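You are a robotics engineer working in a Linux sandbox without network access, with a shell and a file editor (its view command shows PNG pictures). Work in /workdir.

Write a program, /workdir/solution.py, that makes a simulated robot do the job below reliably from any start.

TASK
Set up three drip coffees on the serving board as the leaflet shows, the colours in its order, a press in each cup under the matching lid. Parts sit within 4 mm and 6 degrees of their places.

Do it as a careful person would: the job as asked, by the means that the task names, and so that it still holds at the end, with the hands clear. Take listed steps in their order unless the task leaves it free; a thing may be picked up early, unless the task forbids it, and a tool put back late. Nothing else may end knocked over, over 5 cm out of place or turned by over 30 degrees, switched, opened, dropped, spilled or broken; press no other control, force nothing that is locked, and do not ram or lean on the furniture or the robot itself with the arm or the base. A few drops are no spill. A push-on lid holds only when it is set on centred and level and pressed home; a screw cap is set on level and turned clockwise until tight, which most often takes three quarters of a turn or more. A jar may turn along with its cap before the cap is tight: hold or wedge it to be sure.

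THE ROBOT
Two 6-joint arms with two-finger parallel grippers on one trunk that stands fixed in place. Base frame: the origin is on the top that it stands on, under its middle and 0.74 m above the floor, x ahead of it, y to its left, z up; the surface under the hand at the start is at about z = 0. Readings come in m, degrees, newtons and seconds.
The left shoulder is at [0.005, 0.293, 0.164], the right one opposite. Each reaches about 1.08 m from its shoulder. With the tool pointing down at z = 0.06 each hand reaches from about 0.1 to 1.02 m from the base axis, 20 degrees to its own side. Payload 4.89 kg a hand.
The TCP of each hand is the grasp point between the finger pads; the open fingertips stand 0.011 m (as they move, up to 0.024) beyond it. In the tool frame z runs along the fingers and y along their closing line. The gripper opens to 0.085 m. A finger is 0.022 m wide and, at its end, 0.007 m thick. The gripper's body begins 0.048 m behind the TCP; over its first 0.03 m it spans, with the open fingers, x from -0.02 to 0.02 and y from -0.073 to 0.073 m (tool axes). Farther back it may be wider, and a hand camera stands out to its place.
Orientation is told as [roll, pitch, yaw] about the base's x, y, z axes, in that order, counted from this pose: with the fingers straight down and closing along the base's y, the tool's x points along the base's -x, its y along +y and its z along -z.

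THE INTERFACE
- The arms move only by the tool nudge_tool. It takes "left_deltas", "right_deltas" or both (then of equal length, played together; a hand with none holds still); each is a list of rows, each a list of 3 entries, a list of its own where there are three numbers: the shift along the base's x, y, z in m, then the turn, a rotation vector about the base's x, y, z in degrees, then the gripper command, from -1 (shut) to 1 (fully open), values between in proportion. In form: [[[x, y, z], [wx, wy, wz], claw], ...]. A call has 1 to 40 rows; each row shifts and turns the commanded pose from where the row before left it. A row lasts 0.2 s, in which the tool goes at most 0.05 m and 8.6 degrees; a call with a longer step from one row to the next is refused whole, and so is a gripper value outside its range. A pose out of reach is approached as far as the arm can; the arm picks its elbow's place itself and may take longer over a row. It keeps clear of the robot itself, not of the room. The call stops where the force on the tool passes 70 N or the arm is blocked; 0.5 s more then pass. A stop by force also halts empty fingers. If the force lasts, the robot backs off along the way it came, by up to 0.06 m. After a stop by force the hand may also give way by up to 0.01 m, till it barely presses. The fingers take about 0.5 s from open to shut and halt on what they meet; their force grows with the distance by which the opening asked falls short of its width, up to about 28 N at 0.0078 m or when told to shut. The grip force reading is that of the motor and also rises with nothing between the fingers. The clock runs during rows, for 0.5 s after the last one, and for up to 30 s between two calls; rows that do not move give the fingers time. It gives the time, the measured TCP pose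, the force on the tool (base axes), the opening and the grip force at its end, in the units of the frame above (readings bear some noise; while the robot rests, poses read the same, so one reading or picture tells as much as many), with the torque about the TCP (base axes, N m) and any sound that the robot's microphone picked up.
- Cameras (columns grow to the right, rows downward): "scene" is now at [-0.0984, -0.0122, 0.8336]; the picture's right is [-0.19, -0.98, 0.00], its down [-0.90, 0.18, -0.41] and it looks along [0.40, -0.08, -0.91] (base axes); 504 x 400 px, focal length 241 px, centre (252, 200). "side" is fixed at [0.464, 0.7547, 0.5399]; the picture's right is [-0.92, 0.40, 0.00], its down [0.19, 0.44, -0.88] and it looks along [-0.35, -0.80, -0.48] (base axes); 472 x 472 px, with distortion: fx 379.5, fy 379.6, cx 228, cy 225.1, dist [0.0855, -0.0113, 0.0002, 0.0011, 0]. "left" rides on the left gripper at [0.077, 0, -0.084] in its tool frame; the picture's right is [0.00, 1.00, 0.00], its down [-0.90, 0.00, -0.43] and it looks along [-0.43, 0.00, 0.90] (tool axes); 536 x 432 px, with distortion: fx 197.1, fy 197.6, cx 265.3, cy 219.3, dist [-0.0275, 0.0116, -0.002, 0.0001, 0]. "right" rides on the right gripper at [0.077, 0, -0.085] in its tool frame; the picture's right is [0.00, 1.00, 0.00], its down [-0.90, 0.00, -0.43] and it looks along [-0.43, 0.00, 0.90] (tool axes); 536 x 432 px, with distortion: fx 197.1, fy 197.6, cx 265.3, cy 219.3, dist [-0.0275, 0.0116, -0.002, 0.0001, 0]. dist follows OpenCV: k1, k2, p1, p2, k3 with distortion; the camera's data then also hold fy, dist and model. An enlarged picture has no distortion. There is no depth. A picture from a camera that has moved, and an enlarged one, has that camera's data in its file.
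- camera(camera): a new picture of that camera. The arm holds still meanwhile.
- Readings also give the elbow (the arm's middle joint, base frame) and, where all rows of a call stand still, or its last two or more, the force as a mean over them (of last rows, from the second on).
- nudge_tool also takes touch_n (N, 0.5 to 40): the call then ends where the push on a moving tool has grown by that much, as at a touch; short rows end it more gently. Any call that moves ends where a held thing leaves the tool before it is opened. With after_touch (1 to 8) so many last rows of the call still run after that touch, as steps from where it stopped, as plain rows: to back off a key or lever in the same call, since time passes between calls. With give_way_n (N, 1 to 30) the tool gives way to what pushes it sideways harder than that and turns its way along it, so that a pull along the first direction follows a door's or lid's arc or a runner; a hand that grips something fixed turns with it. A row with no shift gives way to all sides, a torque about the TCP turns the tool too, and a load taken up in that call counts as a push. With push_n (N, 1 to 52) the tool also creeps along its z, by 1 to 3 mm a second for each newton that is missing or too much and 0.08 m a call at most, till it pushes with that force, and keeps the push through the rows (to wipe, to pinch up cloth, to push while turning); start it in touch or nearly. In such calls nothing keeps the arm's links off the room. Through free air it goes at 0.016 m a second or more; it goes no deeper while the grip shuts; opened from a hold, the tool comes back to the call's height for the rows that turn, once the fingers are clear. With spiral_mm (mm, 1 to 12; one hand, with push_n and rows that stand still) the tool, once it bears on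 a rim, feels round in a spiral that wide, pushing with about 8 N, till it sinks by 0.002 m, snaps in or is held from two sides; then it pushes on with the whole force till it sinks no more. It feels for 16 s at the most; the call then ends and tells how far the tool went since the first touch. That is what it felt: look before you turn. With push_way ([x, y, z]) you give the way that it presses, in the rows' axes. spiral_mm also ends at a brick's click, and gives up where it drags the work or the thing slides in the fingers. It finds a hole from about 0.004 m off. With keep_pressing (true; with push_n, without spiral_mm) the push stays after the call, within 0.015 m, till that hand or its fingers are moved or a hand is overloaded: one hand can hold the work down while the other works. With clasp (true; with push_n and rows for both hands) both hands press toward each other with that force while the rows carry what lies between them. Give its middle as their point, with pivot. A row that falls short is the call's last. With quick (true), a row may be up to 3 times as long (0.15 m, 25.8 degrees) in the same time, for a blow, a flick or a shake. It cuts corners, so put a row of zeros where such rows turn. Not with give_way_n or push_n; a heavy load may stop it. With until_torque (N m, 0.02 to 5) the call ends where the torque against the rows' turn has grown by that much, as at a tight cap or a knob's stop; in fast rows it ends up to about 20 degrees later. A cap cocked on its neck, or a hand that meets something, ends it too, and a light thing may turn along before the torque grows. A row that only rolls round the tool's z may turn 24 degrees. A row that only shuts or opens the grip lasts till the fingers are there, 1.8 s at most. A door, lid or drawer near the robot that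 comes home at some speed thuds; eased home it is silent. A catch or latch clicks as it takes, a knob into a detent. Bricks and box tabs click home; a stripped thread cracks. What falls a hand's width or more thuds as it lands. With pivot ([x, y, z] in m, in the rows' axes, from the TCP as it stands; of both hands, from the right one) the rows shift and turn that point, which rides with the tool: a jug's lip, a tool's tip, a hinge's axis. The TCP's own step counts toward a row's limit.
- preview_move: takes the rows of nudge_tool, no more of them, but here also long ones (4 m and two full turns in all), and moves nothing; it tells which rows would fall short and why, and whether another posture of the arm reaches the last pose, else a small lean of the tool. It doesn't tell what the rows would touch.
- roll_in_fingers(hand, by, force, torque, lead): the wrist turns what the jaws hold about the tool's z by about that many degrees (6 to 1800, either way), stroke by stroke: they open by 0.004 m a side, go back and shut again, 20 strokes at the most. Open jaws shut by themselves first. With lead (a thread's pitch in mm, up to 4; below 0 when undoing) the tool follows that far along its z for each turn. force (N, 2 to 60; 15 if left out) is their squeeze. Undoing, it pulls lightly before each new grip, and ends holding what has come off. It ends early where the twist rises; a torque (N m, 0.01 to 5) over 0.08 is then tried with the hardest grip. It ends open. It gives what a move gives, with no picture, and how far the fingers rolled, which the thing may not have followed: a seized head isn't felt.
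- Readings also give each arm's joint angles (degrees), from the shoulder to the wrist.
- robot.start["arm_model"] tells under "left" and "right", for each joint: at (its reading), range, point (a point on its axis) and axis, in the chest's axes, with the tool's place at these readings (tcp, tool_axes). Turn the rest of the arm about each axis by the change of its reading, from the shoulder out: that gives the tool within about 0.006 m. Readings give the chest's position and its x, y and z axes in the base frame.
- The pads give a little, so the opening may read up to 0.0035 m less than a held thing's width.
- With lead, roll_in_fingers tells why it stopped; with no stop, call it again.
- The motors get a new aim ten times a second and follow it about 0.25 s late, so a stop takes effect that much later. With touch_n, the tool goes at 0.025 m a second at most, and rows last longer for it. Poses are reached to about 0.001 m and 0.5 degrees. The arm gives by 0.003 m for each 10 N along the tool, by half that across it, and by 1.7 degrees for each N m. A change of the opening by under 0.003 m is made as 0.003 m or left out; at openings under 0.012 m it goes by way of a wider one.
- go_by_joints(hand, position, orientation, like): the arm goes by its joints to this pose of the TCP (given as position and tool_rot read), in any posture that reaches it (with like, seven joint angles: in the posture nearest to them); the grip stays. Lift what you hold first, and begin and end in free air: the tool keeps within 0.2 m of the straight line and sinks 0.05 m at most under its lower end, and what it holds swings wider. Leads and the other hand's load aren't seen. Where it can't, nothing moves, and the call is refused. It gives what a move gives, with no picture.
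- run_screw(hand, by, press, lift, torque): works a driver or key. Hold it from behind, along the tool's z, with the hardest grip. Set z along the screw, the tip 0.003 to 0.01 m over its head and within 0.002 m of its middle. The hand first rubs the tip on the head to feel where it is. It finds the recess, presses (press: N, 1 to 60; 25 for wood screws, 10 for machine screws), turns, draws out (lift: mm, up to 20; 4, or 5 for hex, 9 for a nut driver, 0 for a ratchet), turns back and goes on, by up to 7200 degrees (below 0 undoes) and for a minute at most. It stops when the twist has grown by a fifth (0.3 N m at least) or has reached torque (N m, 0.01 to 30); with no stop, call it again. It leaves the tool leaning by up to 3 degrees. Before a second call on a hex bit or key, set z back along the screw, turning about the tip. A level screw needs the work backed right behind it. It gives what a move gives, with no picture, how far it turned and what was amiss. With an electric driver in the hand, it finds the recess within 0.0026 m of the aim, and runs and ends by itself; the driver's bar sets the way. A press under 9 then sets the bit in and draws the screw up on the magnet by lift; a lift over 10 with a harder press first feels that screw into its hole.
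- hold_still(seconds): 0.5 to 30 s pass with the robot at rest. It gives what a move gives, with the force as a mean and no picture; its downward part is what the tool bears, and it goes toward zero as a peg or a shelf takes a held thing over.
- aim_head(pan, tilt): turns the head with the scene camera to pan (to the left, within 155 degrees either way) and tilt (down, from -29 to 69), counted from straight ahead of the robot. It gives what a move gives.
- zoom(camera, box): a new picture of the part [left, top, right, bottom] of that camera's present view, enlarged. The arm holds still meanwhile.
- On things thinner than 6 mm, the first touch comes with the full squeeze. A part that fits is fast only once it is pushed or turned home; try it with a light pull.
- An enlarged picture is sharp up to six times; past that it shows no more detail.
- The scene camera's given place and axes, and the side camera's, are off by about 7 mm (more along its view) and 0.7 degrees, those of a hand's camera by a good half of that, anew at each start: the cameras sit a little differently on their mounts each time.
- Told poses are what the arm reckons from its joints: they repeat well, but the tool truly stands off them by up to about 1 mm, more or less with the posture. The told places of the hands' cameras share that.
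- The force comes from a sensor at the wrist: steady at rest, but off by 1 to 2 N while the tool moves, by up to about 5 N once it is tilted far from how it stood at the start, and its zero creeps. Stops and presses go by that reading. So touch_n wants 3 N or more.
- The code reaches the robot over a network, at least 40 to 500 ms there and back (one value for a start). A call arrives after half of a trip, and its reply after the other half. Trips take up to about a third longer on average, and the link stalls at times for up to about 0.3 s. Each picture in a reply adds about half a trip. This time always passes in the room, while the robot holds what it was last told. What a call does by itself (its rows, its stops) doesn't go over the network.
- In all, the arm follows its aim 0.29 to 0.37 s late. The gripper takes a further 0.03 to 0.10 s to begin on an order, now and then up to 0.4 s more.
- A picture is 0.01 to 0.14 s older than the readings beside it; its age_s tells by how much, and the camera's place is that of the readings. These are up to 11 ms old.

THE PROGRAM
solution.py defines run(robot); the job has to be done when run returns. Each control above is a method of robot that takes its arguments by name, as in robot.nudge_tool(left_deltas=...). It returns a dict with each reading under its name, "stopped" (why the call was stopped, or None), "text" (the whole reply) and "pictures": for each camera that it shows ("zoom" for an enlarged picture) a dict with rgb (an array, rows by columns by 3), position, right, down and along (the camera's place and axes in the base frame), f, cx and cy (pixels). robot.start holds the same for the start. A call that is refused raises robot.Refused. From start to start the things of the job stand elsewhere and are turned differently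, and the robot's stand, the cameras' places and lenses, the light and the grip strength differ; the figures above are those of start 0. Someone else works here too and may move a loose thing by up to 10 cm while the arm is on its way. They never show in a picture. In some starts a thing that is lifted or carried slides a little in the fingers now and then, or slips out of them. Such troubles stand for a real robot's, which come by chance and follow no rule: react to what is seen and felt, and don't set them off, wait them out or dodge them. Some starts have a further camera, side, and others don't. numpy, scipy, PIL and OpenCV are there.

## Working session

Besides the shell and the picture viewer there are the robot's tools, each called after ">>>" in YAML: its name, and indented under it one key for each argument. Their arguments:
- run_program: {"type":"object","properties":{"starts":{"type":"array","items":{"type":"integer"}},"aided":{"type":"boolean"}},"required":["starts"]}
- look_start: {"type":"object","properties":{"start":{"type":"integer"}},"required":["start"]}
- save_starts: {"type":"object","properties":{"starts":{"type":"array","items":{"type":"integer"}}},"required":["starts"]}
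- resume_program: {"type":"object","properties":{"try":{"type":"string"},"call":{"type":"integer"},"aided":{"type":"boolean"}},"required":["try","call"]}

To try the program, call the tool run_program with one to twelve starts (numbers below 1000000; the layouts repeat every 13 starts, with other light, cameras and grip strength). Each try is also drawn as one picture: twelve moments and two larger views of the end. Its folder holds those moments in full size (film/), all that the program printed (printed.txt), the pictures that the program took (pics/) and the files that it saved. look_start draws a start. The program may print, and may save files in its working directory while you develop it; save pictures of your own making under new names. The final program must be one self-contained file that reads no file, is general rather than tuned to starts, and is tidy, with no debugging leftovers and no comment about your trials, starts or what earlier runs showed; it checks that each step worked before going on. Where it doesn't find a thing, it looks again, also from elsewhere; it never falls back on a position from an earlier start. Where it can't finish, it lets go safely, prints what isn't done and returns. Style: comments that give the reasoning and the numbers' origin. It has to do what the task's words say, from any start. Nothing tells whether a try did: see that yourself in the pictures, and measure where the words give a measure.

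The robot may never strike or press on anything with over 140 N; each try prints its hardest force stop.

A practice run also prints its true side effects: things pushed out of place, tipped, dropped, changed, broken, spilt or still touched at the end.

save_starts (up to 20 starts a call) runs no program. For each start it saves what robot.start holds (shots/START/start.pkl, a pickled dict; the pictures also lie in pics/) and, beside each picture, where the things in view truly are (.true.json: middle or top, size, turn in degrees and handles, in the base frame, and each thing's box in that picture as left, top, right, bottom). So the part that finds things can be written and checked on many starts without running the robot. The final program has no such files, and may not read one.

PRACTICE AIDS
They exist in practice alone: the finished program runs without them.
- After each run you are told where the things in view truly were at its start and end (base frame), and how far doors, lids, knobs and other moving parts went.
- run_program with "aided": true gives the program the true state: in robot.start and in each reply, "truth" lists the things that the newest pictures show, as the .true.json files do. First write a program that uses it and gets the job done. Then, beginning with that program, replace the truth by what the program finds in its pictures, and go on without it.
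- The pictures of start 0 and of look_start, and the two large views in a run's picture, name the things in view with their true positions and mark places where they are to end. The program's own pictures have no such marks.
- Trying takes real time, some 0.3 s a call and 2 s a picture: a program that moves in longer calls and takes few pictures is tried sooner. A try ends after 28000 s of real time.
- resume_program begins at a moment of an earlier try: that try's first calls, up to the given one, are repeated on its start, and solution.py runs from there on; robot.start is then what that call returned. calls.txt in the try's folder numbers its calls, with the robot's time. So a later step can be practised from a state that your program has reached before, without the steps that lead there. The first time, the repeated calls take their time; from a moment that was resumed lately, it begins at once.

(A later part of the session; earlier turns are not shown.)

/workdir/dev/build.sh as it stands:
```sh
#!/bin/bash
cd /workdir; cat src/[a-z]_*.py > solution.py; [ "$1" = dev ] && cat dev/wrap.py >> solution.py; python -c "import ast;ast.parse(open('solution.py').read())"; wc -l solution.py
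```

```bash
cd /workdir && cat src/h_find.py src/i_camera.py
```

```text
# ---------------------------------------------------------------------------------------------
# Finding things without a guess of where they are
# ---------------------------------------------------------------------------------------------

TABLE_AREA = ((-0.08, 0.68), (-0.78, 0.78))     # its extent in x and y, as far as the hands can work on it


class TableView:
    """A picture redrawn as from straight above, where level circles are true circles."""

    def __init__(self, picture, cell):
        self.picture, self.cell = picture, cell
        coarse = np.stack(np.meshgrid(*(np.arange(*span, 0.02) for span in TABLE_AREA), [0.02], indexing="ij"), -1)
        seen = coarse[self.picture.looks_down_on(coarse)][:, :2]
        low, high = (seen.min(0) - 0.03, seen.max(0) + 0.03) if len(seen) else (np.zeros(2), np.full(2, 0.1))
        self.xy = np.stack(np.meshgrid(*map(np.arange, low, high, (cell, cell)), indexing="ij"), -1)

    def directions(self, z):
        """Edge directions in the level at z, as the cosine and sine of twice their normal's angle.

        Doubling the angle makes it the same whichever side of the edge is the brighter one.
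        """
        points = np.dstack([self.xy, np.full(self.xy.shape[:2], z)])
        sharpness = self.cell / self.picture.pixel_size(points[self.picture.looks_down_on(points)].mean(axis=0))
        tone = cv2.GaussianBlur(self.picture.tone, (0, 0), max(0.4 * sharpness, 0.3))
        dx, dy = np.gradient(self.picture.sample(self.picture.project(points), tone), axis=(0, 1))
        xx, yy, xy = (cv2.GaussianBlur((a * b).sum(axis=2), (0, 0), 0.7) for a, b in ((dx, dx), (dy, dy), (dx, dy)))
        scale = self.picture.looks_down_on(points) / (xx + yy + (EDGE_CONTRAST / 2) ** 2)
        return (xx - yy) * scale, 2 * xy * scale

    def match(self, directions, outline):
        """For each place of an outline, how well the edges run along it: from -1 to 1."""
        cells = np.rint(outline[:, :2] / self.cell).astype(int)
        half = np.abs(cells).max(axis=0)
        tx, ty = outline[:, 3], outline[:, 4]
        total = 0
        for field_, weights in zip(directions, (ty * ty - tx * tx, -2 * tx * ty)):
            kernel = np.zeros(2 * half + 1, np.float32)
            np.add.at(kernel, tuple((cells + half).T), weights / len(outline))
            total = total + cv2.filter2D(field_.astype(np.float32), -1, kernel, borderType=cv2.BORDER_CONSTANT)
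        return total


def colour_of(picture, kind, pose):
    """A part's colour ("" for the kinds that have one), or None if no part of the kind looks so.

    The face is compared with the table round it, so that light and colour cast drop out. The limits
    lie between the ranges that the kinds take up in sample pictures from all three cameras.
    """
    shape, eye = SHAPES[kind], seen_from(pose, picture.position)

    def log_colours(points):
        points = placed(pose, points[~shape.hides(points, eye)])
        points = points[picture.shows(points)]
        return np.log(picture.sample(picture.project(points)[None], picture.rgb)[0] + 4.0) if len(points) > 9 else None

    face = log_colours(shape.face)
    around = log_colours(np.vstack([circle(r, -pose[0][2])[:, :3] for r in (0.05, 0.065, 0.08)]))
    if face is None or around is None:
        return None
    table_like = around[:, 2] - around[:, 0] + 0.3 * around[:, 1]       # bluish and bright
    red, green, blue = np.median(face, axis=0) - np.median(around[table_like >= np.percentile(table_like, 60)], axis=0)
    warmth, redness = red - blue, red - green
    looks = {("glass", ""): green > -0.05 and 0.27 < warmth < 0.8,
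             ("press", ""): -0.6 < green < 0.7 and -0.05 < warmth < 0.65,
             ("pot", ""): green > 0.12 and 0.05 < warmth < 0.32}
    for painted in ("cup", "lid"):
        looks[painted, "black"] = green < -0.7 and warmth < 0.7 and redness < 0.45
        looks[painted, "red"] = redness > 0.75 and warmth > 0.8
        looks[painted, "gold"] = green > -0.8 and warmth > 0.65 and 0.12 < redness < 0.7
    return next((colour for (k, colour), fits in looks.items() if k == kind and fits), None)


# Least support for a find, and a head start where two kinds fit in one spot: a cup's mouth also
# passes for a lid, and milk or the pot's top for a press, far better than the other way round.
LEAST_SUPPORT = {"cup": 0.5, "glass": 0.42, "pot": 0.52, "lid": 0.5, "press": 0.5}
HEAD_START = {"cup": 0.25, "glass": 0.2, "pot": 0.2, "lid": 0.0, "press": 0.0}


def find_parts(picture, world):
    """The loose parts that stand upright in clear view."""
    view = TableView(picture, 0.0015)
    seen = World([p for p in world.parts if p.ring is not None], world.board, world.leaflet)

    def is_free(kind, xy):
        face = SHAPES[kind].face + at_height(xy, 0)
        return seen.clearing([xy])[0] > 0.005 and seen.covers(face, picture.position).mean() < 0.4

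    fits = []
    for kind, shape in SHAPES.items():
        match = np.mean([view.match(view.directions(z), circle(r, z, 120)) for r, z in shape.telling], axis=0)
        peaks = (match == ndimage.maximum_filter(match, 15)) & (match > (0.3 if kind == "cup" else 0.45))
        for xy in view.xy[peaks][np.argsort(-match[peaks])[:15]]:
            if is_free(kind, xy):
                start = upright(at_height(xy, 0))
                fit = fit_outline(picture, shape.outline, start, (0.008, 0.008, 0, 0, 0, 0), seen.cover(picture))
                colour = colour_of(picture, kind, fit.pose)
                if fit.support > LEAST_SUPPORT[kind] and fit.share_seen > 0.35 and colour is not None:
                    fits.append((fit.support + HEAD_START[kind], kind, colour, fit))
    found = []
    for _, kind, colour, fit in sorted(fits, key=lambda entry: -entry[0]):
        if is_free(kind, fit.xy):
            # A part that is half cut off is not sure enough to count, but it does take up its spot.
            seen.parts.append(Part(kind, colour, fit.xy, doubt=picture.doubt(fit.pose[0])))
            if fit.share_seen > 0.7:
                found.append(seen.parts[-1])
    return found


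def find_fallen(picture, world, kind):
    """The best fit of a part on its side, at the spots with edges that no known thing accounts for; or None."""
    view, spec = TableView(picture, 0.003), FALLEN[kind]

    def in_the_open(spots):
        """Whether the line of sight to each spot passes clear of every known thing."""
        points = np.pad(spots, ((0, 0), (0, 1)), constant_values=spec.axis_z)
        clear = picture.looks_down_on(points)
        for step in np.arange(-0.02, 0.2, 0.02):
            on_ray = points[clear] + step * unit(picture.position - points[clear])
            clear[clear] = world.clearing(on_ray[:, :2], height=on_ray[:, 2]) > 0.005
        clear[clear] = picture.shows(points[clear])
        return clear

    coarse = view.xy[1::3, 1::3]      # fine enough for this, at a ninth of the time and memory
    is_open = in_the_open(coarse.reshape(-1, 2)).reshape(coarse.shape[:2]).astype(np.uint8)
    cosine, sine = np.array(view.directions(spec.axis_z)) * cv2.resize(is_open, view.xy.shape[1::-1])
    # Edges that run every way within a part's radius; a single straight one, like the table's, cancels out.
    every_way, *one_way = (cv2.GaussianBlur(grid, (0, 0), 7) for grid in (np.hypot(cosine, sine), cosine, sine))
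    clutter = every_way - np.hypot(*one_way)
    peaks = (clutter == ndimage.maximum_filter(clutter, 15)) & (clutter > 0.05)
    to_hold = np.array([spec.hold - 0.025, 0, 0, 0, 0, 0])      # the edges crowd some 25 mm up a part's axis
    fits = [fit_outline(picture, fallen_outline(kind), moved(upright(at_height(xy, 0), yaw), to_hold),
                        (0.025, 0.025, 0, 0, 0, 0.27))
            for xy in view.xy[peaks][np.argsort(-clutter[peaks])[:3]] for yaw in range(0, 360, 30)]
    fits = [fit for fit in fits if fit.share_seen > 0.7 and in_the_open(fit.xy[None])]
    return max(fits, key=lambda fit: fit.support, default=None)


def find_board(picture, world):
    """The place of the board's slab, or None. Which end has the small ring is still open.

    Bare, it matches by 0.8 or more, and the table's edge by 0.5. Stacks hide so much of it that it is
    then sought only as far as someone may have moved it.
    """
    view = TableView(picture, 0.003)
    directions, slab = view.directions(SLAB_Z), slab_outline(np.zeros(3))
    best, place, sought = 0.6, None, True
    if any(part.ring is not None for part in world.parts):
        best, sought = 0.45, np.linalg.norm(view.xy - world.board[:2], axis=2) < 0.14
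    for yaw in np.arange(0.0, 180.0, 2.0):
        turned = (slab.reshape(-1, 3) @ turn("z", yaw).T).reshape(-1, 6)
        match = view.match(directions, turned) * sought
        xy = view.xy.reshape(-1, 2)[match.argmax()]
        # An arm's link has two long straight edges too.
        if match.max() > best and picture.shows(turned[:, :3] + at_height(xy, 0)).mean() > 0.6:
            best, place = match.max(), np.append(xy, yaw)
    return place


def on_leaflet(across, up):
    """Points of the leaflet's face in its own frame, from shares of its width and its height."""
    across, up = np.broadcast_arrays(across, up)
    return np.stack([up * LEAFLET_DEPTH, (1 - 2 * across) * LEAFLET_HALF_WIDTH, up * LEAFLET_TOP], axis=-1)


def find_leaflet(picture):
    """The leaflet's place, or None. It stands behind the parts and faces the robot."""
    corners = on_leaflet([0.0, 0.0, 1.0, 1.0], [0.0, 1.0, 1.0, 0.0])
    outline = np.vstack([line(corners[k - 1], corners[k], 50) for k in range(4)])
    fits = [fit_outline(picture, lambda _eye: outline, upright((x, y, 0)), (0.06, 0.08, 0, 0, 0, 0.25))
            for x in (0.46, 0.55, 0.64) for y in np.arange(-0.36, 0.37, 0.12)]
    fits.sort(key=lambda fit: -fit.support * fit.share_seen)
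    # The head camera's own error shows as a tilt and a height, so those are left free at the end.
    fits = [fit_outline(picture, lambda _eye: outline, fit.pose, (0.02, 0.02, 0.015, 0, 0, 0.06)) for fit in fits[:4]]
    best = max(fits, key=lambda fit: fit.support * fit.share_seen)
    return best.pose if best.support * best.share_seen > 0.5 else None


def read_order(picture, leaflet):
    """The colours at the large rings, from the leaflet's drawing of the set from above; or None.

    That drawing is the only solid dark strip on the sheet. It shows the board to scale, and its white
    disc, the sugar pot, tells which end has the small ring.
    """
    across, up = np.meshgrid(np.linspace(0, 1, 840), np.linspace(1, 0, 610))      # 0.5 mm a cell
    sheet = picture.sample(picture.project(placed(leaflet, on_leaflet(across, up))), picture.rgb).astype(float)
    sheet /= np.median(sheet, axis=(0, 1))                                        # the paper becomes 1, 1, 1
    blots, _ = ndimage.label(ndimage.binary_opening(ndimage.binary_fill_holes(sheet[..., 2] < 0.6), np.ones((7, 7))))
    for label, box in enumerate(ndimage.find_objects(blots), 1):
        strip = sheet[box]
        height, length = strip.shape[:2]
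        if length < 100 or not 2.8 < length / height < 4.4 or (blots[box] == label).mean() < 0.8:
            continue
        for drawn in (strip, strip[:, ::-1]):
            inks = []
            for along, *_ in RINGS:
                spots = np.rint((circle(0.015, 0)[:, :2] + [along, 0] + BOARD_HALF) / BOARD_HALF / 2 * [length, height])
                red, green, blue = np.median(drawn[spots[:, 1].astype(int), spots[:, 0].astype(int)], axis=0)
                inks.append("white" if blue > 0.6 else "black" if red < 0.42
                            else "red" if green < 0.6 * red else "gold")
            if inks[3] == "white" and sorted(inks[:3]) == sorted(COLOURS):
                return inks[:3]
    return None


# ---------------------------------------------------------------------------------------------
# Taking pictures
# ---------------------------------------------------------------------------------------------

class Camera:
    """One of the robot's cameras. It takes enlarged pictures only, as those have no distortion."""

    def __init__(self, robot, name, robot_balls, hand=None):
        self.robot, self.name, self.robot_balls, self.hand = robot, name, robot_balls, hand
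        self.lens = robot.start["pictures"][name]
        self.lens_carrier = hand.pose() if hand else None      # the tool's pose that goes with that
        self.mount, self.error_per_metre = np.zeros(6), 0.02   # 7 mm and 0.7 degrees, seen from 0.9 m

    def aim(self, pan, tilt):
        """Turns the head."""
        self.robot.aim_head(pan=pan, tilt=tilt)
        self.lens = self.robot.camera(camera=self.name)["pictures"][self.name]

    def picture(self, data):
        return Picture(data, self.mount, self.error_per_metre, self.robot_balls())

    def outlook(self):
        """The geometry of the present view, without taking a picture."""
        data = dict(self.lens)
        if self.hand:
            tcp, axes = self.hand.pose()
            swing = axes @ self.lens_carrier[1].T
            data["position"] = tcp + swing @ (data["position"] - self.lens_carrier[0])
            data.update({way: swing @ data[way] for way in ("right", "down", "along")})
        return self.picture(data)

    def zoom(self, points=None):
        """A picture that takes in the points, or else the whole view."""
        size = np.array(self.lens["rgb"].shape[1::-1])
        pixels = np.array([[0, 0], size]) if points is None else self.outlook().project(points)
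        low = np.clip(pixels.min(axis=0), 0, size - 40)
        high = np.clip(pixels.max(axis=0), low + 40, size)
        return self.picture(self.robot.zoom(camera=self.name, box=[int(v) for v in (*low, *high)])["pictures"]["zoom"])
```

```bash
cd /workdir && dev/build.sh && awk 'length>120' solution.py | wc -l && python -m pyflakes solution.py 2>&1 | head; rm -rf dev/src_v28 && cp -r src dev/src_v29 && df -h /workdir | tail -1
```

```text
1872 solution.py
0
python3.13: No module named pyflakes
/dev/vda        252G  4.3G   77G   6% /
```

>>> run_program:
  starts: [2603,2604,2605,2606,2607,2608]

```text
start 2603: the program ran to its end; ended at 552 s after 341 calls; force stops 0; side effects: none; picture: runs/029_start2603/film.png
truly, at the start (base frame, m): serving board middle [0.252, -0.149, 0.01], turned -94.0 degrees; coffee glass middle [0.209, 0.093, 0.039], turned -89.0 degrees; gold phin cup middle [0.315, 0.103, 0.032], turned -75.0 degrees; phin press middle [0.291, -0.406, 0.023], turned 91.0 degrees; gold phin lid middle [0.004, -0.221, 0.019], turned -110.0 degrees; coffee glass middle [0.176, 0.257, 0.039], turned 91.0 degrees; black phin cup middle [0.463, 0.275, 0.032], turned 96.0 degrees; phin press middle [0.111, -0.236, 0.023], turned -40.0 degrees; black phin lid middle [0.466, -0.408, 0.019], turned -22.0 degrees; coffee glass middle [0.311, 0.379, 0.039], turned -173.0 degrees; red phin cup middle [0.423, -0.034, 0.032], turned 23.0 degrees; phin press middle [0.179, -0.492, 0.023], turned 160.0 degrees; red phin lid middle [0.254, -0.593, 0.019], turned -15.0 degrees; sugar pot middle [0.426, -0.26, 0.031], turned 56.0 degrees; leaflet middle [0.64, -0.087, 0.133], turned -89.0 degrees
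truly, at the end (base frame, m): serving board middle [0.252, -0.149, 0.01], turned -94.0 degrees; coffee glass middle [0.26, -0.019, 0.047], turned -89.0 degrees; gold phin cup middle [0.26, -0.018, 0.111], turned -86.0 degrees; phin press middle [0.248, -0.206, 0.127], turned 142.0 degrees; gold phin lid middle [0.26, -0.018, 0.155], turned -80.0 degrees; coffee glass middle [0.248, -0.207, 0.047], turned -159.0 degrees; black phin cup middle [0.254, -0.112, 0.111], turned 55.0 degrees; phin press middle [0.254, -0.112, 0.127], turned -31.0 degrees; black phin lid middle [0.253, -0.112, 0.155], turned 18.0 degrees; coffee glass middle [0.254, -0.113, 0.047], turned 116.0 degrees; red phin cup middle [0.248, -0.207, 0.111], turned 23.0 degrees; phin press middle [0.259, -0.018, 0.127], turned -121.0 degrees; red phin lid middle [0.247, -0.207, 0.155], turned 74.0 degrees; sugar pot middle [0.244, -0.29, 0.039], turned 66.0 degrees; leaflet middle [0.64, -0.087, 0.133], turned -89.0 degrees
Done: three drip coffees and the sugar pot stand on the board.

start 2604: the program ran to its end; ended at 647 s after 322 calls; force stops 0; side effects: none; picture: runs/029_start2604/film.png
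truly, at the start (base frame, m): serving board middle [0.15, 0.106, 0.01], turned 80.0 degrees; coffee glass middle [0.304, 0.306, 0.039], turned 106.0 degrees; gold phin cup middle [0.435, 0.27, 0.032], turned 83.0 degrees; phin press middle [0.45, -0.07, 0.023], turned 58.0 degrees; gold phin lid middle [0.37, -0.319, 0.019], turned 179.0 degrees; coffee glass middle [0.271, 0.465, 0.039], turned 179.0 degrees; black phin cup middle [0.396, 0.55, 0.032], turned 107.0 degrees; phin press middle [0.376, -0.16, 0.023], turned 131.0 degrees; black phin lid middle [0.162, -0.349, 0.019], turned -87.0 degrees; coffee glass middle [0.461, 0.375, 0.039], turned 73.0 degrees; red phin cup middle [0.425, 0.071, 0.032], turned -94.0 degrees; phin press middle [0.241, -0.151, 0.023], turned 79.0 degrees; red phin lid middle [0.197, -0.245, 0.019], turned -148.0 degrees; sugar pot middle [0.28, 0.162, 0.031], turned 108.0 degrees; leaflet middle [0.655, 0.057, 0.133], turned -93.0 degrees
truly, at the end (base frame, m): serving board middle [0.15, 0.106, 0.01], turned 80.0 degrees; coffee glass middle [0.16, 0.164, 0.047], turned 66.0 degrees; gold phin cup middle [0.127, -0.022, 0.111], turned 32.0 degrees; phin press middle [0.16, 0.165, 0.127], turned 58.0 degrees; gold phin lid middle [0.127, -0.022, 0.155], turned 179.0 degrees; coffee glass middle [0.127, -0.022, 0.047], turned 100.0 degrees; black phin cup middle [0.144, 0.07, 0.111], turned 17.0 degrees; phin press middle [0.144, 0.07, 0.127], turned 131.0 degrees; black phin lid middle [0.144, 0.071, 0.155], turned -96.0 degrees; coffee glass middle [0.144, 0.07, 0.047], turned 13.0 degrees; red phin cup middle [0.159, 0.165, 0.111], turned -104.0 degrees; phin press middle [0.127, -0.022, 0.127], turned 79.0 degrees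; red phin lid middle [0.159, 0.165, 0.155], turned 153.0 degrees; sugar pot middle [0.175, 0.247, 0.039], turned 176.0 degrees
Done: three drip coffees and the sugar pot stand on the board.

start 2605: the program ran to its end; ended at 508 s after 342 calls; force stops 0; side effects: none; picture: runs/029_start2605/film.png
truly, at the start (base frame, m): serving board middle [0.239, 0.088, 0.01], turned -89.0 degrees; coffee glass middle [0.383, 0.433, 0.039], turned 177.0 degrees; gold phin cup middle [0.363, 0.317, 0.032], turned 152.0 degrees; phin press middle [0.116, -0.005, 0.023], turned 116.0 degrees; gold phin lid middle [0.361, -0.075, 0.019], turned -23.0 degrees; coffee glass middle [0.04, 0.169, 0.039], turned 99.0 degrees; black phin cup middle [0.45, 0.551, 0.032], turned 20.0 degrees; phin press middle [0.233, -0.219, 0.023], turned -59.0 degrees; black phin lid middle [0.357, -0.192, 0.019], turned 80.0 degrees; coffee glass middle [0.246, 0.362, 0.039], turned -89.0 degrees; red phin cup middle [0.422, 0.159, 0.032], turned 147.0 degrees; phin press middle [0.162, -0.34, 0.023], turned -179.0 degrees; red phin lid middle [0.124, -0.098, 0.019], turned 86.0 degrees; sugar pot middle [0.401, 0.028, 0.031], turned 5.0 degrees; leaflet middle [0.646, 0.078, 0.133], turned -86.0 degrees
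truly, at the end (base frame, m): serving board middle [0.239, 0.088, 0.01], turned -89.0 degrees; coffee glass middle [0.238, 0.124, 0.047], turned 127.0 degrees; gold phin cup middle [0.237, 0.219, 0.111], turned 142.0 degrees; phin press middle [0.239, 0.125, 0.127], turned 135.0 degrees; gold phin lid middle [0.237, 0.219, 0.155], turned -32.0 degrees; coffee glass middle [0.237, 0.219, 0.047], turned 119.0 degrees; black phin cup middle [0.238, 0.125, 0.111], turned -41.0 degrees; phin press middle [0.24, 0.033, 0.127], turned -28.0 degrees; black phin lid middle [0.239, 0.125, 0.155], turned 110.0 degrees; coffee glass middle [0.24, 0.031, 0.047], turned -89.0 degrees; red phin cup middle [0.24, 0.032, 0.111], turned 126.0 degrees; phin press middle [0.236, 0.22, 0.127], turned -171.0 degrees; red phin lid middle [0.24, 0.032, 0.155], turned 87.0 degrees; sugar pot middle [0.241, -0.054, 0.039], turned 15.0 degrees; burner ear middle [0.24, -0.926, 0.05], turned 90.0 degrees; burner ear middle [0.239, -1.004, 0.05], turned -90.0 degrees
Done: three drip coffees and the sugar pot stand on the board.

start 2606: the program ran to its end; ended at 529 s after 354 calls; force stops 0; side effects: none; picture: runs/029_start2606/film.png
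truly, at the start (base frame, m): serving board middle [0.286, 0.026, 0.01], turned -94.0 degrees; coffee glass middle [0.441, 0.322, 0.039], turned 2.0 degrees; gold phin cup middle [0.411, 0.205, 0.032], turned 172.0 degrees; phin press middle [0.328, -0.227, 0.023], turned -146.0 degrees; gold phin lid middle [0.137, -0.011, 0.019], turned 50.0 degrees; coffee glass middle [0.151, 0.122, 0.039], turned -63.0 degrees; black phin cup middle [0.296, 0.4, 0.032], turned -150.0 degrees; phin press middle [0.276, -0.366, 0.023], turned -149.0 degrees; black phin lid middle [0.427, -0.24, 0.019], turned 116.0 degrees; coffee glass middle [0.161, 0.287, 0.039], turned 135.0 degrees; red phin cup middle [0.426, 0.092, 0.032], turned 87.0 degrees; phin press middle [0.324, -0.528, 0.023], turned 72.0 degrees; red phin lid middle [0.384, -0.418, 0.019], turned 53.0 degrees; sugar pot middle [0.465, -0.09, 0.031], turned -125.0 degrees; leaflet middle [0.642, 0.027, 0.133], turned -91.0 degrees
truly, at the end (base frame, m): serving board middle [0.286, 0.026, 0.01], turned -94.0 degrees; coffee glass middle [0.288, 0.061, 0.047], turned -37.0 degrees; gold phin cup middle [0.295, 0.155, 0.111], turned 173.0 degrees; phin press middle [0.282, -0.032, 0.127], turned -147.0 degrees; gold phin lid middle [0.295, 0.154, 0.155], turned 61.0 degrees; coffee glass middle [0.295, 0.155, 0.047], turned -53.0 degrees; black phin cup middle [0.288, 0.061, 0.111], turned 151.0 degrees; phin press middle [0.294, 0.154, 0.127], turned -98.0 degrees; black phin lid middle [0.289, 0.06, 0.155], turned 156.0 degrees; coffee glass middle [0.282, -0.032, 0.047], turned 154.0 degrees; red phin cup middle [0.281, -0.031, 0.111], turned 87.0 degrees; phin press middle [0.289, 0.06, 0.127], turned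 172.0 degrees; red phin lid middle [0.282, -0.032, 0.155], turned 114.0 degrees; sugar pot middle [0.276, -0.116, 0.039], turned -105.0 degrees
Done: three drip coffees and the sugar pot stand on the board.

start 2607: the program ran to its end; ended at 541 s after 338 calls; force stops 0; side effects: none; picture: runs/029_start2607/film.png
truly, at the start (base frame, m): serving board middle [0.2, 0.004, 0.01], turned 99.0 degrees; coffee glass middle [0.0, 0.164, 0.039], turned -37.0 degrees; gold phin cup middle [0.5, 0.138, 0.032], turned -87.0 degrees; phin press middle [0.326, -0.308, 0.023], turned 148.0 degrees; gold phin lid middle [0.19, -0.519, 0.019], turned 65.0 degrees; coffee glass middle [0.477, 0.4, 0.039], turned 51.0 degrees; black phin cup middle [0.304, 0.333, 0.032], turned -63.0 degrees; phin press middle [0.327, -0.467, 0.023], turned 132.0 degrees; black phin lid middle [0.049, -0.192, 0.019], turned -47.0 degrees; coffee glass middle [0.337, 0.191, 0.039], turned 132.0 degrees; red phin cup middle [0.48, -0.004, 0.032], turned 32.0 degrees; phin press middle [0.23, -0.34, 0.023], turned -10.0 degrees; red phin lid middle [0.362, -0.2, 0.019], turned -1.0 degrees; sugar pot middle [0.468, -0.242, 0.031], turned 46.0 degrees; leaflet middle [0.667, -0.076, 0.133], turned -90.0 degrees
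truly, at the end (base frame, m): serving board middle [0.2, 0.004, 0.01], turned 99.0 degrees; coffee glass middle [0.205, -0.031, 0.047], turned -27.0 degrees; gold phin cup middle [0.222, -0.123, 0.111], turned -127.0 degrees; phin press middle [0.222, -0.123, 0.127], turned 178.0 degrees; gold phin lid middle [0.222, -0.122, 0.155], turned 96.0 degrees; coffee glass middle [0.221, -0.124, 0.047], turned -16.0 degrees; black phin cup middle [0.204, -0.03, 0.111], turned -124.0 degrees; phin press middle [0.204, -0.03, 0.127], turned -139.0 degrees; black phin lid middle [0.204, -0.031, 0.155], turned -37.0 degrees; coffee glass middle [0.191, 0.061, 0.047], turned 102.0 degrees; red phin cup middle [0.191, 0.062, 0.111], turned 23.0 degrees; phin press middle [0.191, 0.062, 0.127], turned -10.0 degrees; red phin lid middle [0.192, 0.062, 0.155], turned -1.0 degrees; sugar pot middle [0.177, 0.145, 0.039], turned 5.0 degrees
Done: three drip coffees and the sugar pot stand on the board.

start 2608: the program ran to its end; ended at 641 s after 355 calls; force stops 0; side effects: none; picture: runs/029_start2608/film.png
truly, at the start (base frame, m): serving board middle [0.262, -0.103, 0.01], turned -91.0 degrees; coffee glass middle [0.49, 0.273, 0.039], turned -114.0 degrees; gold phin cup middle [0.289, 0.39, 0.032], turned 45.0 degrees; phin press middle [0.133, -0.267, 0.023], turned -1.0 degrees; gold phin lid middle [0.168, -0.518, 0.019], turned 125.0 degrees; coffee glass middle [0.15, 0.326, 0.039], turned -119.0 degrees; black phin cup middle [0.109, 0.115, 0.032], turned -13.0 degrees; phin press middle [0.203, -0.416, 0.023], turned 158.0 degrees; black phin lid middle [0.383, -0.065, 0.019], turned 20.0 degrees; coffee glass middle [0.415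, 0.091, 0.039], turned -81.0 degrees; red phin cup middle [0.109, -0.074, 0.032], turned 171.0 degrees; phin press middle [0.42, -0.271, 0.023], turned -62.0 degrees; red phin lid middle [0.367, -0.539, 0.019], turned -166.0 degrees; sugar pot middle [0.416, -0.15, 0.031], turned 175.0 degrees; leaflet middle [0.623, -0.001, 0.133], turned -84.0 degrees; burner ear middle [0.241, -1.126, 0.05], turned 90.0 degrees
truly, at the end (base frame, m): serving board middle [0.262, -0.103, 0.01], turned -91.0 degrees; coffee glass middle [0.263, -0.067, 0.047], turned -155.0 degrees; gold phin cup middle [0.264, 0.028, 0.111], turned -20.0 degrees; phin press middle [0.262, -0.069, 0.127], turned 89.0 degrees; gold phin lid middle [0.264, 0.028, 0.155], turned -175.0 degrees; coffee glass middle [0.261, -0.161, 0.047], turned -119.0 degrees; black phin cup middle [0.262, -0.068, 0.111], turned -42.0 degrees; phin press middle [0.263, 0.027, 0.127], turned -133.0 degrees; black phin lid middle [0.263, -0.069, 0.155], turned 21.0 degrees; coffee glass middle [0.264, 0.027, 0.047], turned -91.0 degrees; red phin cup middle [0.261, -0.162, 0.111], turned 111.0 degrees; phin press middle [0.261, -0.163, 0.127], turned -45.0 degrees; red phin lid middle [0.261, -0.163, 0.155], turned -110.0 degrees; sugar pot middle [0.26, -0.246, 0.039], turned -155.0 degrees
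Done: three drip coffees and the sugar pot stand on the board.
```

```bash
cd /workdir && cat > dev/check.py <<'E'
"""End truth (pasted, mm; order as in the reply) against the places: board; 3 x (glass, cup, press, lid) gold/black/red; pot."""
import sys, numpy as np
for line in sys.stdin:
    if not line.strip(): continue
    name,rest=line.split(':'); T=[np.array(list(map(float,p.split()))) for p in rest.split(';')]
    b=T[0]; ax=np.array([np.cos(np.radians(b[2])),np.sin(np.radians(b[2]))])
    rings=[b[:2]+a*ax for a in (-130,-36,58,142)]; worst=0; ok=True; used=set()
    for i,t in enumerate(T[1:]):
        kind='pot' if i==12 else ('glass','cup','press','lid')[i%4]
        r=int(np.argmin([np.linalg.norm(t[:2]-q) for q in rings]))
        ok&= r==3 if kind=='pot' else r==i//4 if kind in('cup','lid') else r<3
        ok&=(kind,r) not in used; used.add((kind,r))
        worst=max(worst,np.linalg.norm([*(t[:2]-rings[r]),t[2]-dict(glass=47,cup=111,press=127,lid=155,pot=39)[kind]]))
    print(name,'places right' if ok and len(used)==13 else 'WRONG PLACES','worst %.1f mm'%worst)
E
python dev/check.py <<'E'
2603: 252 -149 -94; 260 -19 47; 260 -18 111; 248 -206 127; 260 -18 155; 248 -207 47; 254 -112 111; 254 -112 127; 253 -112 155; 254 -113 47; 248 -207 111; 259 -18 127; 247 -207 155; 244 -290 39
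2604: 150 106 80; 160 164 47; 127 -22 111; 160 165 127; 127 -22 155; 127 -22 47; 144 70 111; 144 70 127; 144 71 155; 144 70 47; 159 165 111; 127 -22 127; 159 165 155; 175 247 39
2605: 239 88 -89; 238 124 47; 237 219 111; 239 125 127; 237 219 155; 237 219 47; 238 125 111; 240 33 127; 239 125 155; 240 31 47; 240 32 111; 236 220 127; 240 32 155; 241 -54 39
2606: 286 26 -94; 288 61 47; 295 155 111; 282 -32 127; 295 154 155; 295 155 47; 288 61 111; 294 154 127; 289 60 155; 282 -32 47; 281 -31 111; 289 60 127; 282 -32 155; 276 -116 39
2607: 200 4 99; 205 -31 47; 222 -123 111; 222 -123 127; 222 -122 155; 221 -124 47; 204 -30 111; 204 -30 127; 204 -31 155; 191 61 47; 191 62 111; 191 62 127; 192 62 155; 177 145 39
2608: 262 -103 -91; 263 -67 47; 264 28 111; 262 -69 127; 264 28 155; 261 -161 47; 262 -68 111; 263 27 127; 263 -69 155; 264 27 47; 261 -162 111; 261 -163 127; 261 -163 155; 260 -246 39
E
```

```text
2603 places right worst 2.5 mm
2604 places right worst 2.2 mm
2605 places right worst 3.0 mm
2606 places right worst 2.0 mm
2607 places right worst 2.9 mm
2608 places right worst 2.1 mm
```

View /workdir/runs/029_start2607/film.png

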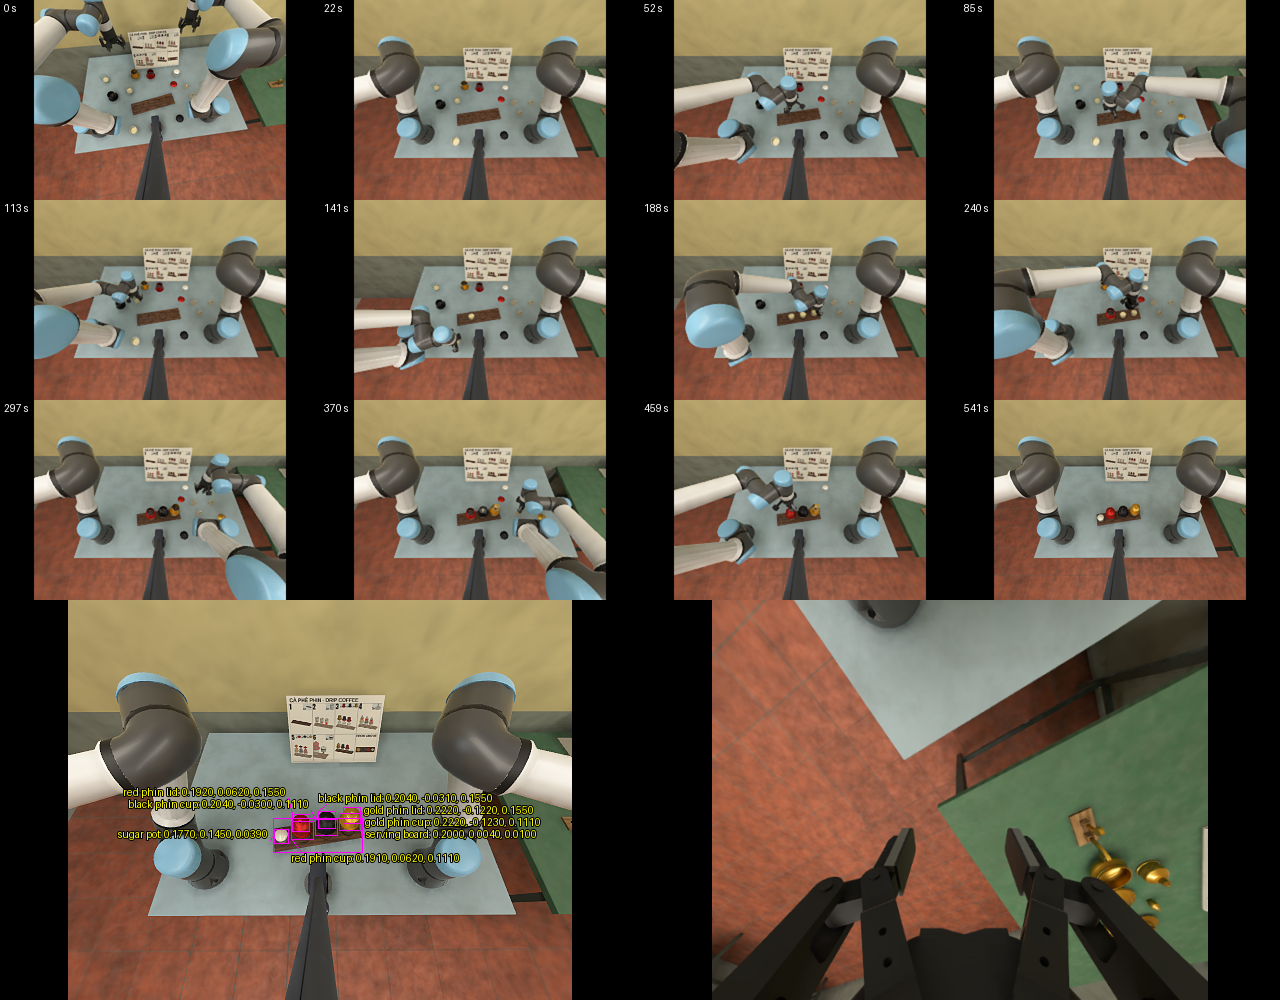

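>>> run_program:
  starts: [2609,2610,2611,2612,2613,2614]

```text
start 2609: the program ran to its end; ended at 584 s after 354 calls; force stops 0; side effects: none; picture: runs/030_start2609/film.png
truly, at the start (base frame, m): serving board middle [0.265, 0.102, 0.01], turned -87.0 degrees; coffee glass middle [0.184, 0.518, 0.039], turned 135.0 degrees; gold phin cup middle [0.289, 0.397, 0.032], turned -166.0 degrees; phin press middle [0.426, 0.073, 0.023], turned -130.0 degrees; gold phin lid middle [0.37, -0.184, 0.019], turned -170.0 degrees; coffee glass middle [0.445, 0.435, 0.039], turned -6.0 degrees; black phin cup middle [0.476, 0.53, 0.032], turned -4.0 degrees; phin press middle [0.212, -0.179, 0.023], turned -101.0 degrees; black phin lid middle [0.337, -0.279, 0.019], turned 111.0 degrees; coffee glass middle [0.056, 0.234, 0.039], turned 127.0 degrees; red phin cup middle [0.447, 0.289, 0.032], turned 41.0 degrees; phin press middle [0.159, -0.266, 0.023], turned 130.0 degrees; red phin lid middle [0.068, -0.101, 0.019], turned 125.0 degrees; sugar pot middle [0.081, 0.129, 0.031], turned -55.0 degrees; leaflet middle [0.643, 0.024, 0.133], turned -84.0 degrees
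truly, at the end (base frame, m): serving board middle [0.265, 0.102, 0.01], turned -87.0 degrees; coffee glass middle [0.268, 0.044, 0.047], turned 89.0 degrees; gold phin cup middle [0.26, 0.233, 0.111], turned -165.0 degrees; phin press middle [0.269, 0.045, 0.127], turned -145.0 degrees; gold phin lid middle [0.259, 0.233, 0.155], turned -171.0 degrees; coffee glass middle [0.26, 0.232, 0.047], turned -52.0 degrees; black phin cup middle [0.265, 0.138, 0.111], turned -68.0 degrees; phin press middle [0.265, 0.138, 0.127], turned -72.0 degrees; black phin lid middle [0.264, 0.137, 0.155], turned 151.0 degrees; coffee glass middle [0.264, 0.137, 0.047], turned 117.0 degrees; red phin cup middle [0.268, 0.045, 0.111], turned 5.0 degrees; phin press middle [0.259, 0.233, 0.127], turned -100.0 degrees; red phin lid middle [0.268, 0.045, 0.155], turned 115.0 degrees; sugar pot middle [0.272, -0.04, 0.039], turned -80.0 degrees; burner ear middle [0.241, -0.926, 0.05], turned 90.0 degrees; burner ear middle [0.239, -1.004, 0.05], turned -90.0 degrees
Setback: the left hand was stopped: stopped in row 5 (left hand): the held thing left the tool; the commanded pose is now the measured one.
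Done: three drip coffees and the sugar pot stand on the board.

start 2610: the program ran to its end; ended at 768 s after 410 calls; force stops 0; side effects: none; picture: runs/030_start2610/film.png
truly, at the start (base frame, m): serving board middle [0.287, -0.025, 0.01], turned -99.0 degrees; coffee glass middle [0.202, 0.275, 0.039], turned -135.0 degrees; gold phin cup middle [0.143, 0.081, 0.032], turned 97.0 degrees; phin press middle [0.048, -0.104, 0.023], turned 118.0 degrees; gold phin lid middle [0.468, -0.06, 0.019], turned 107.0 degrees; coffee glass middle [0.222, 0.411, 0.039], turned 81.0 degrees; black phin cup middle [0.343, 0.264, 0.032], turned 44.0 degrees; phin press middle [0.421, -0.459, 0.023], turned 170.0 degrees; black phin lid middle [0.384, -0.305, 0.019], turned -39.0 degrees; coffee glass middle [0.486, 0.395, 0.039], turned -57.0 degrees; red phin cup middle [0.44, 0.119, 0.032], turned -28.0 degrees; phin press middle [0.06, -0.266, 0.023], turned -33.0 degrees; red phin lid middle [0.197, -0.474, 0.019], turned 162.0 degrees; sugar pot middle [0.424, -0.177, 0.031], turned 153.0 degrees; leaflet middle [0.649, 0.021, 0.133], turned -93.0 degrees
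truly, at the end (base frame, m): serving board middle [0.287, -0.025, 0.01], turned -99.0 degrees; coffee glass middle [0.278, -0.082, 0.047], turned -135.0 degrees; gold phin cup middle [0.306, 0.104, 0.111], turned 108.0 degrees; phin press middle [0.279, -0.081, 0.127], turned 98.0 degrees; gold phin lid middle [0.306, 0.104, 0.155], turned 126.0 degrees; coffee glass middle [0.292, 0.01, 0.047], turned 61.0 degrees; black phin cup middle [0.291, 0.01, 0.111], turned 17.0 degrees; phin press middle [0.306, 0.104, 0.127], turned -116.0 degrees; black phin lid middle [0.291, 0.011, 0.155], turned -2.0 degrees; coffee glass middle [0.306, 0.104, 0.047], turned -99.0 degrees; red phin cup middle [0.278, -0.081, 0.111], turned -48.0 degrees; phin press middle [0.292, 0.01, 0.127], turned -34.0 degrees; red phin lid middle [0.279, -0.08, 0.155], turned -177.0 degrees; sugar pot middle [0.265, -0.165, 0.039], turned 174.0 degrees
Setback: the left hand was stopped: stopped in row 6 (left hand): the held thing left the tool; the commanded pose is now the measured one.
Setback: the left hand was stopped: stopped in row 7 (left hand): the held thing left the tool; the commanded pose is now the measured one.
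Done: three drip coffees and the sugar pot stand on the board.

start 2611: the program ran to its end; ended at 686 s after 357 calls; force stops 0; side effects: none; picture: runs/030_start2611/film.png
truly, at the start (base frame, m): serving board middle [0.25, 0.1, 0.01], turned -90.0 degrees; coffee glass middle [0.151, 0.535, 0.039], turned 145.0 degrees; gold phin cup middle [0.422, 0.258, 0.032], turned -88.0 degrees; phin press middle [0.063, -0.101, 0.023], turned 97.0 degrees; gold phin lid middle [0.232, -0.253, 0.019], turned -127.0 degrees; coffee glass middle [0.177, 0.367, 0.039], turned -154.0 degrees; black phin cup middle [0.357, 0.543, 0.032], turned 76.0 degrees; phin press middle [0.445, -0.028, 0.023], turned -99.0 degrees; black phin lid middle [0.347, -0.27, 0.019], turned 55.0 degrees; coffee glass middle [0.468, 0.412, 0.039], turned 18.0 degrees; red phin cup middle [0.413, 0.103, 0.032], turned 158.0 degrees; phin press middle [0.406, -0.118, 0.023], turned 27.0 degrees; red phin lid middle [0.059, -0.228, 0.019], turned 123.0 degrees; sugar pot middle [0.081, 0.13, 0.031], turned -13.0 degrees; leaflet middle [0.645, 0.148, 0.133], turned -93.0 degrees
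truly, at the end (base frame, m): serving board middle [0.25, 0.1, 0.01], turned -90.0 degrees; coffee glass middle [0.25, 0.136, 0.047], turned 66.0 degrees; gold phin cup middle [0.25, 0.23, 0.111], turned -96.0 degrees; phin press middle [0.249, 0.136, 0.127], turned 88.0 degrees; gold phin lid middle [0.25, 0.231, 0.155], turned -156.0 degrees; coffee glass middle [0.25, 0.043, 0.047], turned -144.0 degrees; black phin cup middle [0.25, 0.136, 0.111], turned -4.0 degrees; phin press middle [0.249, 0.043, 0.127], turned -99.0 degrees; black phin lid middle [0.249, 0.136, 0.155], turned 65.0 degrees; coffee glass middle [0.25, 0.229, 0.047], turned -2.0 degrees; red phin cup middle [0.249, 0.043, 0.111], turned 156.0 degrees; phin press middle [0.25, 0.231, 0.127], turned 27.0 degrees; red phin lid middle [0.249, 0.043, 0.155], turned 143.0 degrees; sugar pot middle [0.25, -0.043, 0.039], turned -13.0 degrees; burner ear middle [0.24, -0.926, 0.05], turned 90.0 degrees; burner ear middle [0.239, -1.004, 0.05], turned -90.0 degrees
Setback: the left hand was stopped: out of reach.
Done: three drip coffees and the sugar pot stand on the board.

start 2612: the program ran to its end; ended at 529 s after 338 calls; force stops 0; side effects: none; picture: runs/030_start2612/film.png
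truly, at the start (base frame, m): serving board middle [0.242, 0.101, 0.01], turned -91.0 degrees; coffee glass middle [0.109, 0.148, 0.039], turned 144.0 degrees; gold phin cup middle [0.409, 0.033, 0.032], turned 104.0 degrees; phin press middle [0.502, -0.017, 0.023], turned -99.0 degrees; gold phin lid middle [0.326, -0.22, 0.019], turned -82.0 degrees; coffee glass middle [0.294, 0.493, 0.039], turned 168.0 degrees; black phin cup middle [0.504, 0.47, 0.032], turned -63.0 degrees; phin press middle [0.149, -0.244, 0.023], turned -66.0 degrees; black phin lid middle [0.402, -0.089, 0.019], turned 91.0 degrees; coffee glass middle [0.287, 0.403, 0.039], turned -25.0 degrees; red phin cup middle [0.428, 0.183, 0.032], turned -157.0 degrees; phin press middle [0.223, -0.371, 0.023], turned -142.0 degrees; red phin lid middle [0.444, -0.377, 0.019], turned 62.0 degrees; sugar pot middle [0.41, -0.244, 0.031], turned -95.0 degrees; leaflet middle [0.657, 0.086, 0.133], turned -88.0 degrees
truly, at the end (base frame, m): serving board middle [0.242, 0.101, 0.01], turned -91.0 degrees; coffee glass middle [0.243, 0.137, 0.047], turned 154.0 degrees; gold phin cup middle [0.243, 0.231, 0.111], turned 114.0 degrees; phin press middle [0.242, 0.043, 0.127], turned -99.0 degrees; gold phin lid middle [0.243, 0.231, 0.155], turned -83.0 degrees; coffee glass middle [0.242, 0.042, 0.047], turned 97.0 degrees; black phin cup middle [0.244, 0.137, 0.111], turned -112.0 degrees; phin press middle [0.244, 0.137, 0.127], turned -105.0 degrees; black phin lid middle [0.244, 0.137, 0.155], turned 112.0 degrees; coffee glass middle [0.243, 0.231, 0.047], turned -44.0 degrees; red phin cup middle [0.242, 0.043, 0.111], turned -176.0 degrees; phin press middle [0.243, 0.231, 0.127],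 turned -110.0 degrees; red phin lid middle [0.242, 0.042, 0.155], turned 122.0 degrees; sugar pot middle [0.24, -0.041, 0.039], turned -55.0 degrees; burner ear middle [0.24, -0.926, 0.05], turned 90.0 degrees; burner ear middle [0.239, -1.004, 0.05], turned -90.0 degrees
Done: three drip coffees and the sugar pot stand on the board.

start 2613: the program ran to its end; ended at 530 s after 345 calls; force stops 0; side effects: none; picture: runs/030_start2613/film.png
truly, at the start (base frame, m): serving board middle [0.267, -0.089, 0.01], turned -91.0 degrees; coffee glass middle [0.523, 0.252, 0.039], turned -136.0 degrees; gold phin cup middle [0.403, -0.036, 0.032], turned -134.0 degrees; phin press middle [0.413, -0.428, 0.023], turned -4.0 degrees; gold phin lid middle [0.243, -0.577, 0.019], turned 49.0 degrees; coffee glass middle [0.401, 0.18, 0.039], turned 109.0 degrees; black phin cup middle [0.156, 0.317, 0.032], turned -84.0 degrees; phin press middle [0.266, -0.446, 0.023], turned 77.0 degrees; black phin lid middle [0.087, -0.274, 0.019], turned 97.0 degrees; coffee glass middle [0.117, 0.086, 0.039], turned -10.0 degrees; red phin cup middle [0.087, -0.147, 0.032], turned 50.0 degrees; phin press middle [0.398, -0.628, 0.023], turned 58.0 degrees; red phin lid middle [0.411, -0.295, 0.019], turned -46.0 degrees; sugar pot middle [0.258, -0.354, 0.031], turned 126.0 degrees; leaflet middle [0.616, -0.167, 0.133], turned -90.0 degrees
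truly, at the end (base frame, m): serving board middle [0.267, -0.089, 0.01], turned -91.0 degrees; coffee glass middle [0.266, -0.147, 0.047], turned -176.0 degrees; gold phin cup middle [0.268, 0.042, 0.111], turned -134.0 degrees; phin press middle [0.266, -0.146, 0.127], turned 45.0 degrees; gold phin lid middle [0.269, 0.042, 0.155], turned 164.0 degrees; coffee glass middle [0.269, 0.041, 0.047], turned 89.0 degrees; black phin cup middle [0.268, -0.053, 0.111], turned -83.0 degrees; black phin lid middle [0.268, -0.054, 0.155], turned 107.0 degrees; coffee glass middle [0.268, -0.053, 0.047], turned -6.0 degrees; red phin cup middle [0.266, -0.146, 0.111], turned 60.0 degrees; phin press middle [0.269, -0.053, 0.127], turned 146.0 degrees; red phin lid middle [0.265, -0.146, 0.155], turned -16.0 degrees; sugar pot middle [0.265, -0.231, 0.039], turned 77.0 degrees
Done: three drip coffees and the sugar pot stand on the board.

start 2614: the program ran to its end; ended at 493 s after 344 calls; force stops 0; side effects: none; picture: runs/030_start2614/film.png
truly, at the start (base frame, m): serving board middle [0.15, 0.077, 0.01], turned 94.0 degrees; coffee glass middle [0.298, 0.325, 0.039], turned -6.0 degrees; gold phin cup middle [0.416, 0.367, 0.032], turned 37.0 degrees; phin press middle [0.163, -0.344, 0.023], turned -100.0 degrees; gold phin lid middle [0.053, -0.189, 0.019], turned 90.0 degrees; coffee glass middle [0.189, 0.353, 0.039], turned 135.0 degrees; black phin cup middle [0.395, 0.523, 0.032], turned 0.0 degrees; phin press middle [0.309, -0.233, 0.023], turned -67.0 degrees; black phin lid middle [0.457, -0.175, 0.019], turned -53.0 degrees; coffee glass middle [0.26, 0.52, 0.039], turned 47.0 degrees; red phin cup middle [0.307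, 0.175, 0.032], turned -151.0 degrees; phin press middle [0.388, -0.276, 0.023], turned 80.0 degrees; red phin lid middle [0.318, -0.43, 0.019], turned -10.0 degrees; sugar pot middle [0.306, -0.07, 0.031], turned -39.0 degrees; leaflet middle [0.62, 0.087, 0.133], turned -90.0 degrees
truly, at the end (base frame, m): serving board middle [0.15, 0.077, 0.01], turned 94.0 degrees; coffee glass middle [0.147, 0.135, 0.047], turned -56.0 degrees; gold phin cup middle [0.158, -0.052, 0.111], turned -33.0 degrees; phin press middle [0.147, 0.136, 0.127], turned -150.0 degrees; gold phin lid middle [0.159, -0.051, 0.155], turned 91.0 degrees; coffee glass middle [0.158, -0.052, 0.047], turned 135.0 degrees; black phin cup middle [0.153, 0.042, 0.111], turned -91.0 degrees; phin press middle [0.159, -0.052, 0.127], turned -67.0 degrees; black phin lid middle [0.153, 0.043, 0.155], turned -53.0 degrees; coffee glass middle [0.153, 0.042, 0.047], turned -12.0 degrees; red phin cup middle [0.146, 0.136, 0.111], turned -161.0 degrees; phin press middle [0.153, 0.042, 0.127], turned 80.0 degrees; red phin lid middle [0.146, 0.135, 0.155], turned 79.0 degrees; sugar pot middle [0.142, 0.218, 0.039], turned -28.0 degrees; burner ear middle [0.24, -0.926, 0.05], turned 90.0 degrees; burner ear middle [0.239, -1.004, 0.05], turned -90.0 degrees
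Done: three drip coffees and the sugar pot stand on the board.
```

```bash
cd /workdir && python dev/check.py <<'E'
2609: 265 102 -87; 268 44 47; 260 233 111; 269 45 127; 259 233 155; 260 232 47; 265 138 111; 265 138 127; 264 137 155; 264 137 47; 268 45 111; 259 233 127; 268 45 155; 272 -40 39
2610: 287 -25 -99; 278 -82 47; 306 104 111; 279 -81 127; 306 104 155; 292 10 47; 291 10 111; 306 104 127; 291 11 155; 306 104 47; 278 -81 111; 292 10 127; 279 -80 155; 265 -165 39
2611: 250 100 -90; 250 136 47; 250 230 111; 249 136 127; 250 231 155; 250 43 47; 250 136 111; 249 43 127; 249 136 155; 250 229 47; 249 43 111; 250 231 127; 249 43 155; 250 -43 39
2612: 242 101 -91; 243 137 47; 243 231 111; 242 43 127; 243 231 155; 242 42 47; 244 137 111; 244 137 127; 244 137 155; 243 231 47; 242 43 111; 243 231 127; 242 42 155; 240 -41 39
2614: 150 77 94; 147 135 47; 158 -52 111; 147 136 127; 159 -51 155; 158 -52 47; 153 42 111; 159 -52 127; 153 43 155; 153 42 47; 146 136 111; 153 42 127; 146 135 155; 142 218 39
E
ls runs/030_start2613 runs/030_start2613/pics | tail -45 | tr '\n' ' '; echo; head -5 runs/030_start2611/calls.txt | cut -c1-300; grep -n -i "reach\|short\|as far" runs/030_start2611/calls.txt | cut -c1-300 | head; grep -n "aim_head" runs/030_start2611/calls.txt; cat dev/mont.py
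```

```text
2609 places right worst 2.2 mm
2610 places right worst 2.5 mm
2611 places right worst 1.4 mm
2612 places right worst 1.4 mm
2614 places right worst 2.0 mm
281_zoom.png 288_zoom.json 288_zoom.png 291_zoom.json 291_zoom.png 293_zoom.json 293_zoom.png 301_zoom.json 301_zoom.png 302_zoom.json 302_zoom.png 308_zoom.json 308_zoom.png 312_zoom.json 312_zoom.png 314_zoom.json 314_zoom.png 321_zoom.json 321_zoom.png 322_zoom.json 322_zoom.png 331_zoom.json 331_zoom.png 340_zoom.json 340_zoom.png 342_zoom.json 342_zoom.png 352_zoom.json 352_zoom.png 353_zoom.json 353_zoom.png 359_zoom.json 359_zoom.png 362_zoom.json 362_zoom.png 364_zoom.json 364_zoom.png 374_zoom.json 374_zoom.png 375_zoom.json 375_zoom.png 382_zoom.json 382_zoom.png 388_zoom.json 388_zoom.png 
1 0.3 s preview_move
2 7.4 s nudge_tool
3 8.0 s preview_move
4 8.4 s preview_move
5 16.8 s nudge_tool
6:6 18.4 s aim_head
84:84 169.4 s aim_head
import pickle, numpy as np, cv2, sys
def tile(ims,n):
    h=max(i.shape[0] for i in ims); w=max(i.shape[1] for i in ims)
    rows=(len(ims)+n-1)//n
    o=np.zeros((rows*h,n*w,3),np.uint8)
    for k,i in enumerate(ims): o[k//n*h:k//n*h+i.shape[0],k%n*w:k%n*w+i.shape[1]]=i
    return o
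if __name__=='__main__':
    ims=[pickle.load(open(f'shots/{s}/start.pkl','rb'))['pictures']['scene']['rgb'] for s in range(12)]
    cv2.imwrite('view/m.png',tile(ims,4)[...,::-1])
```

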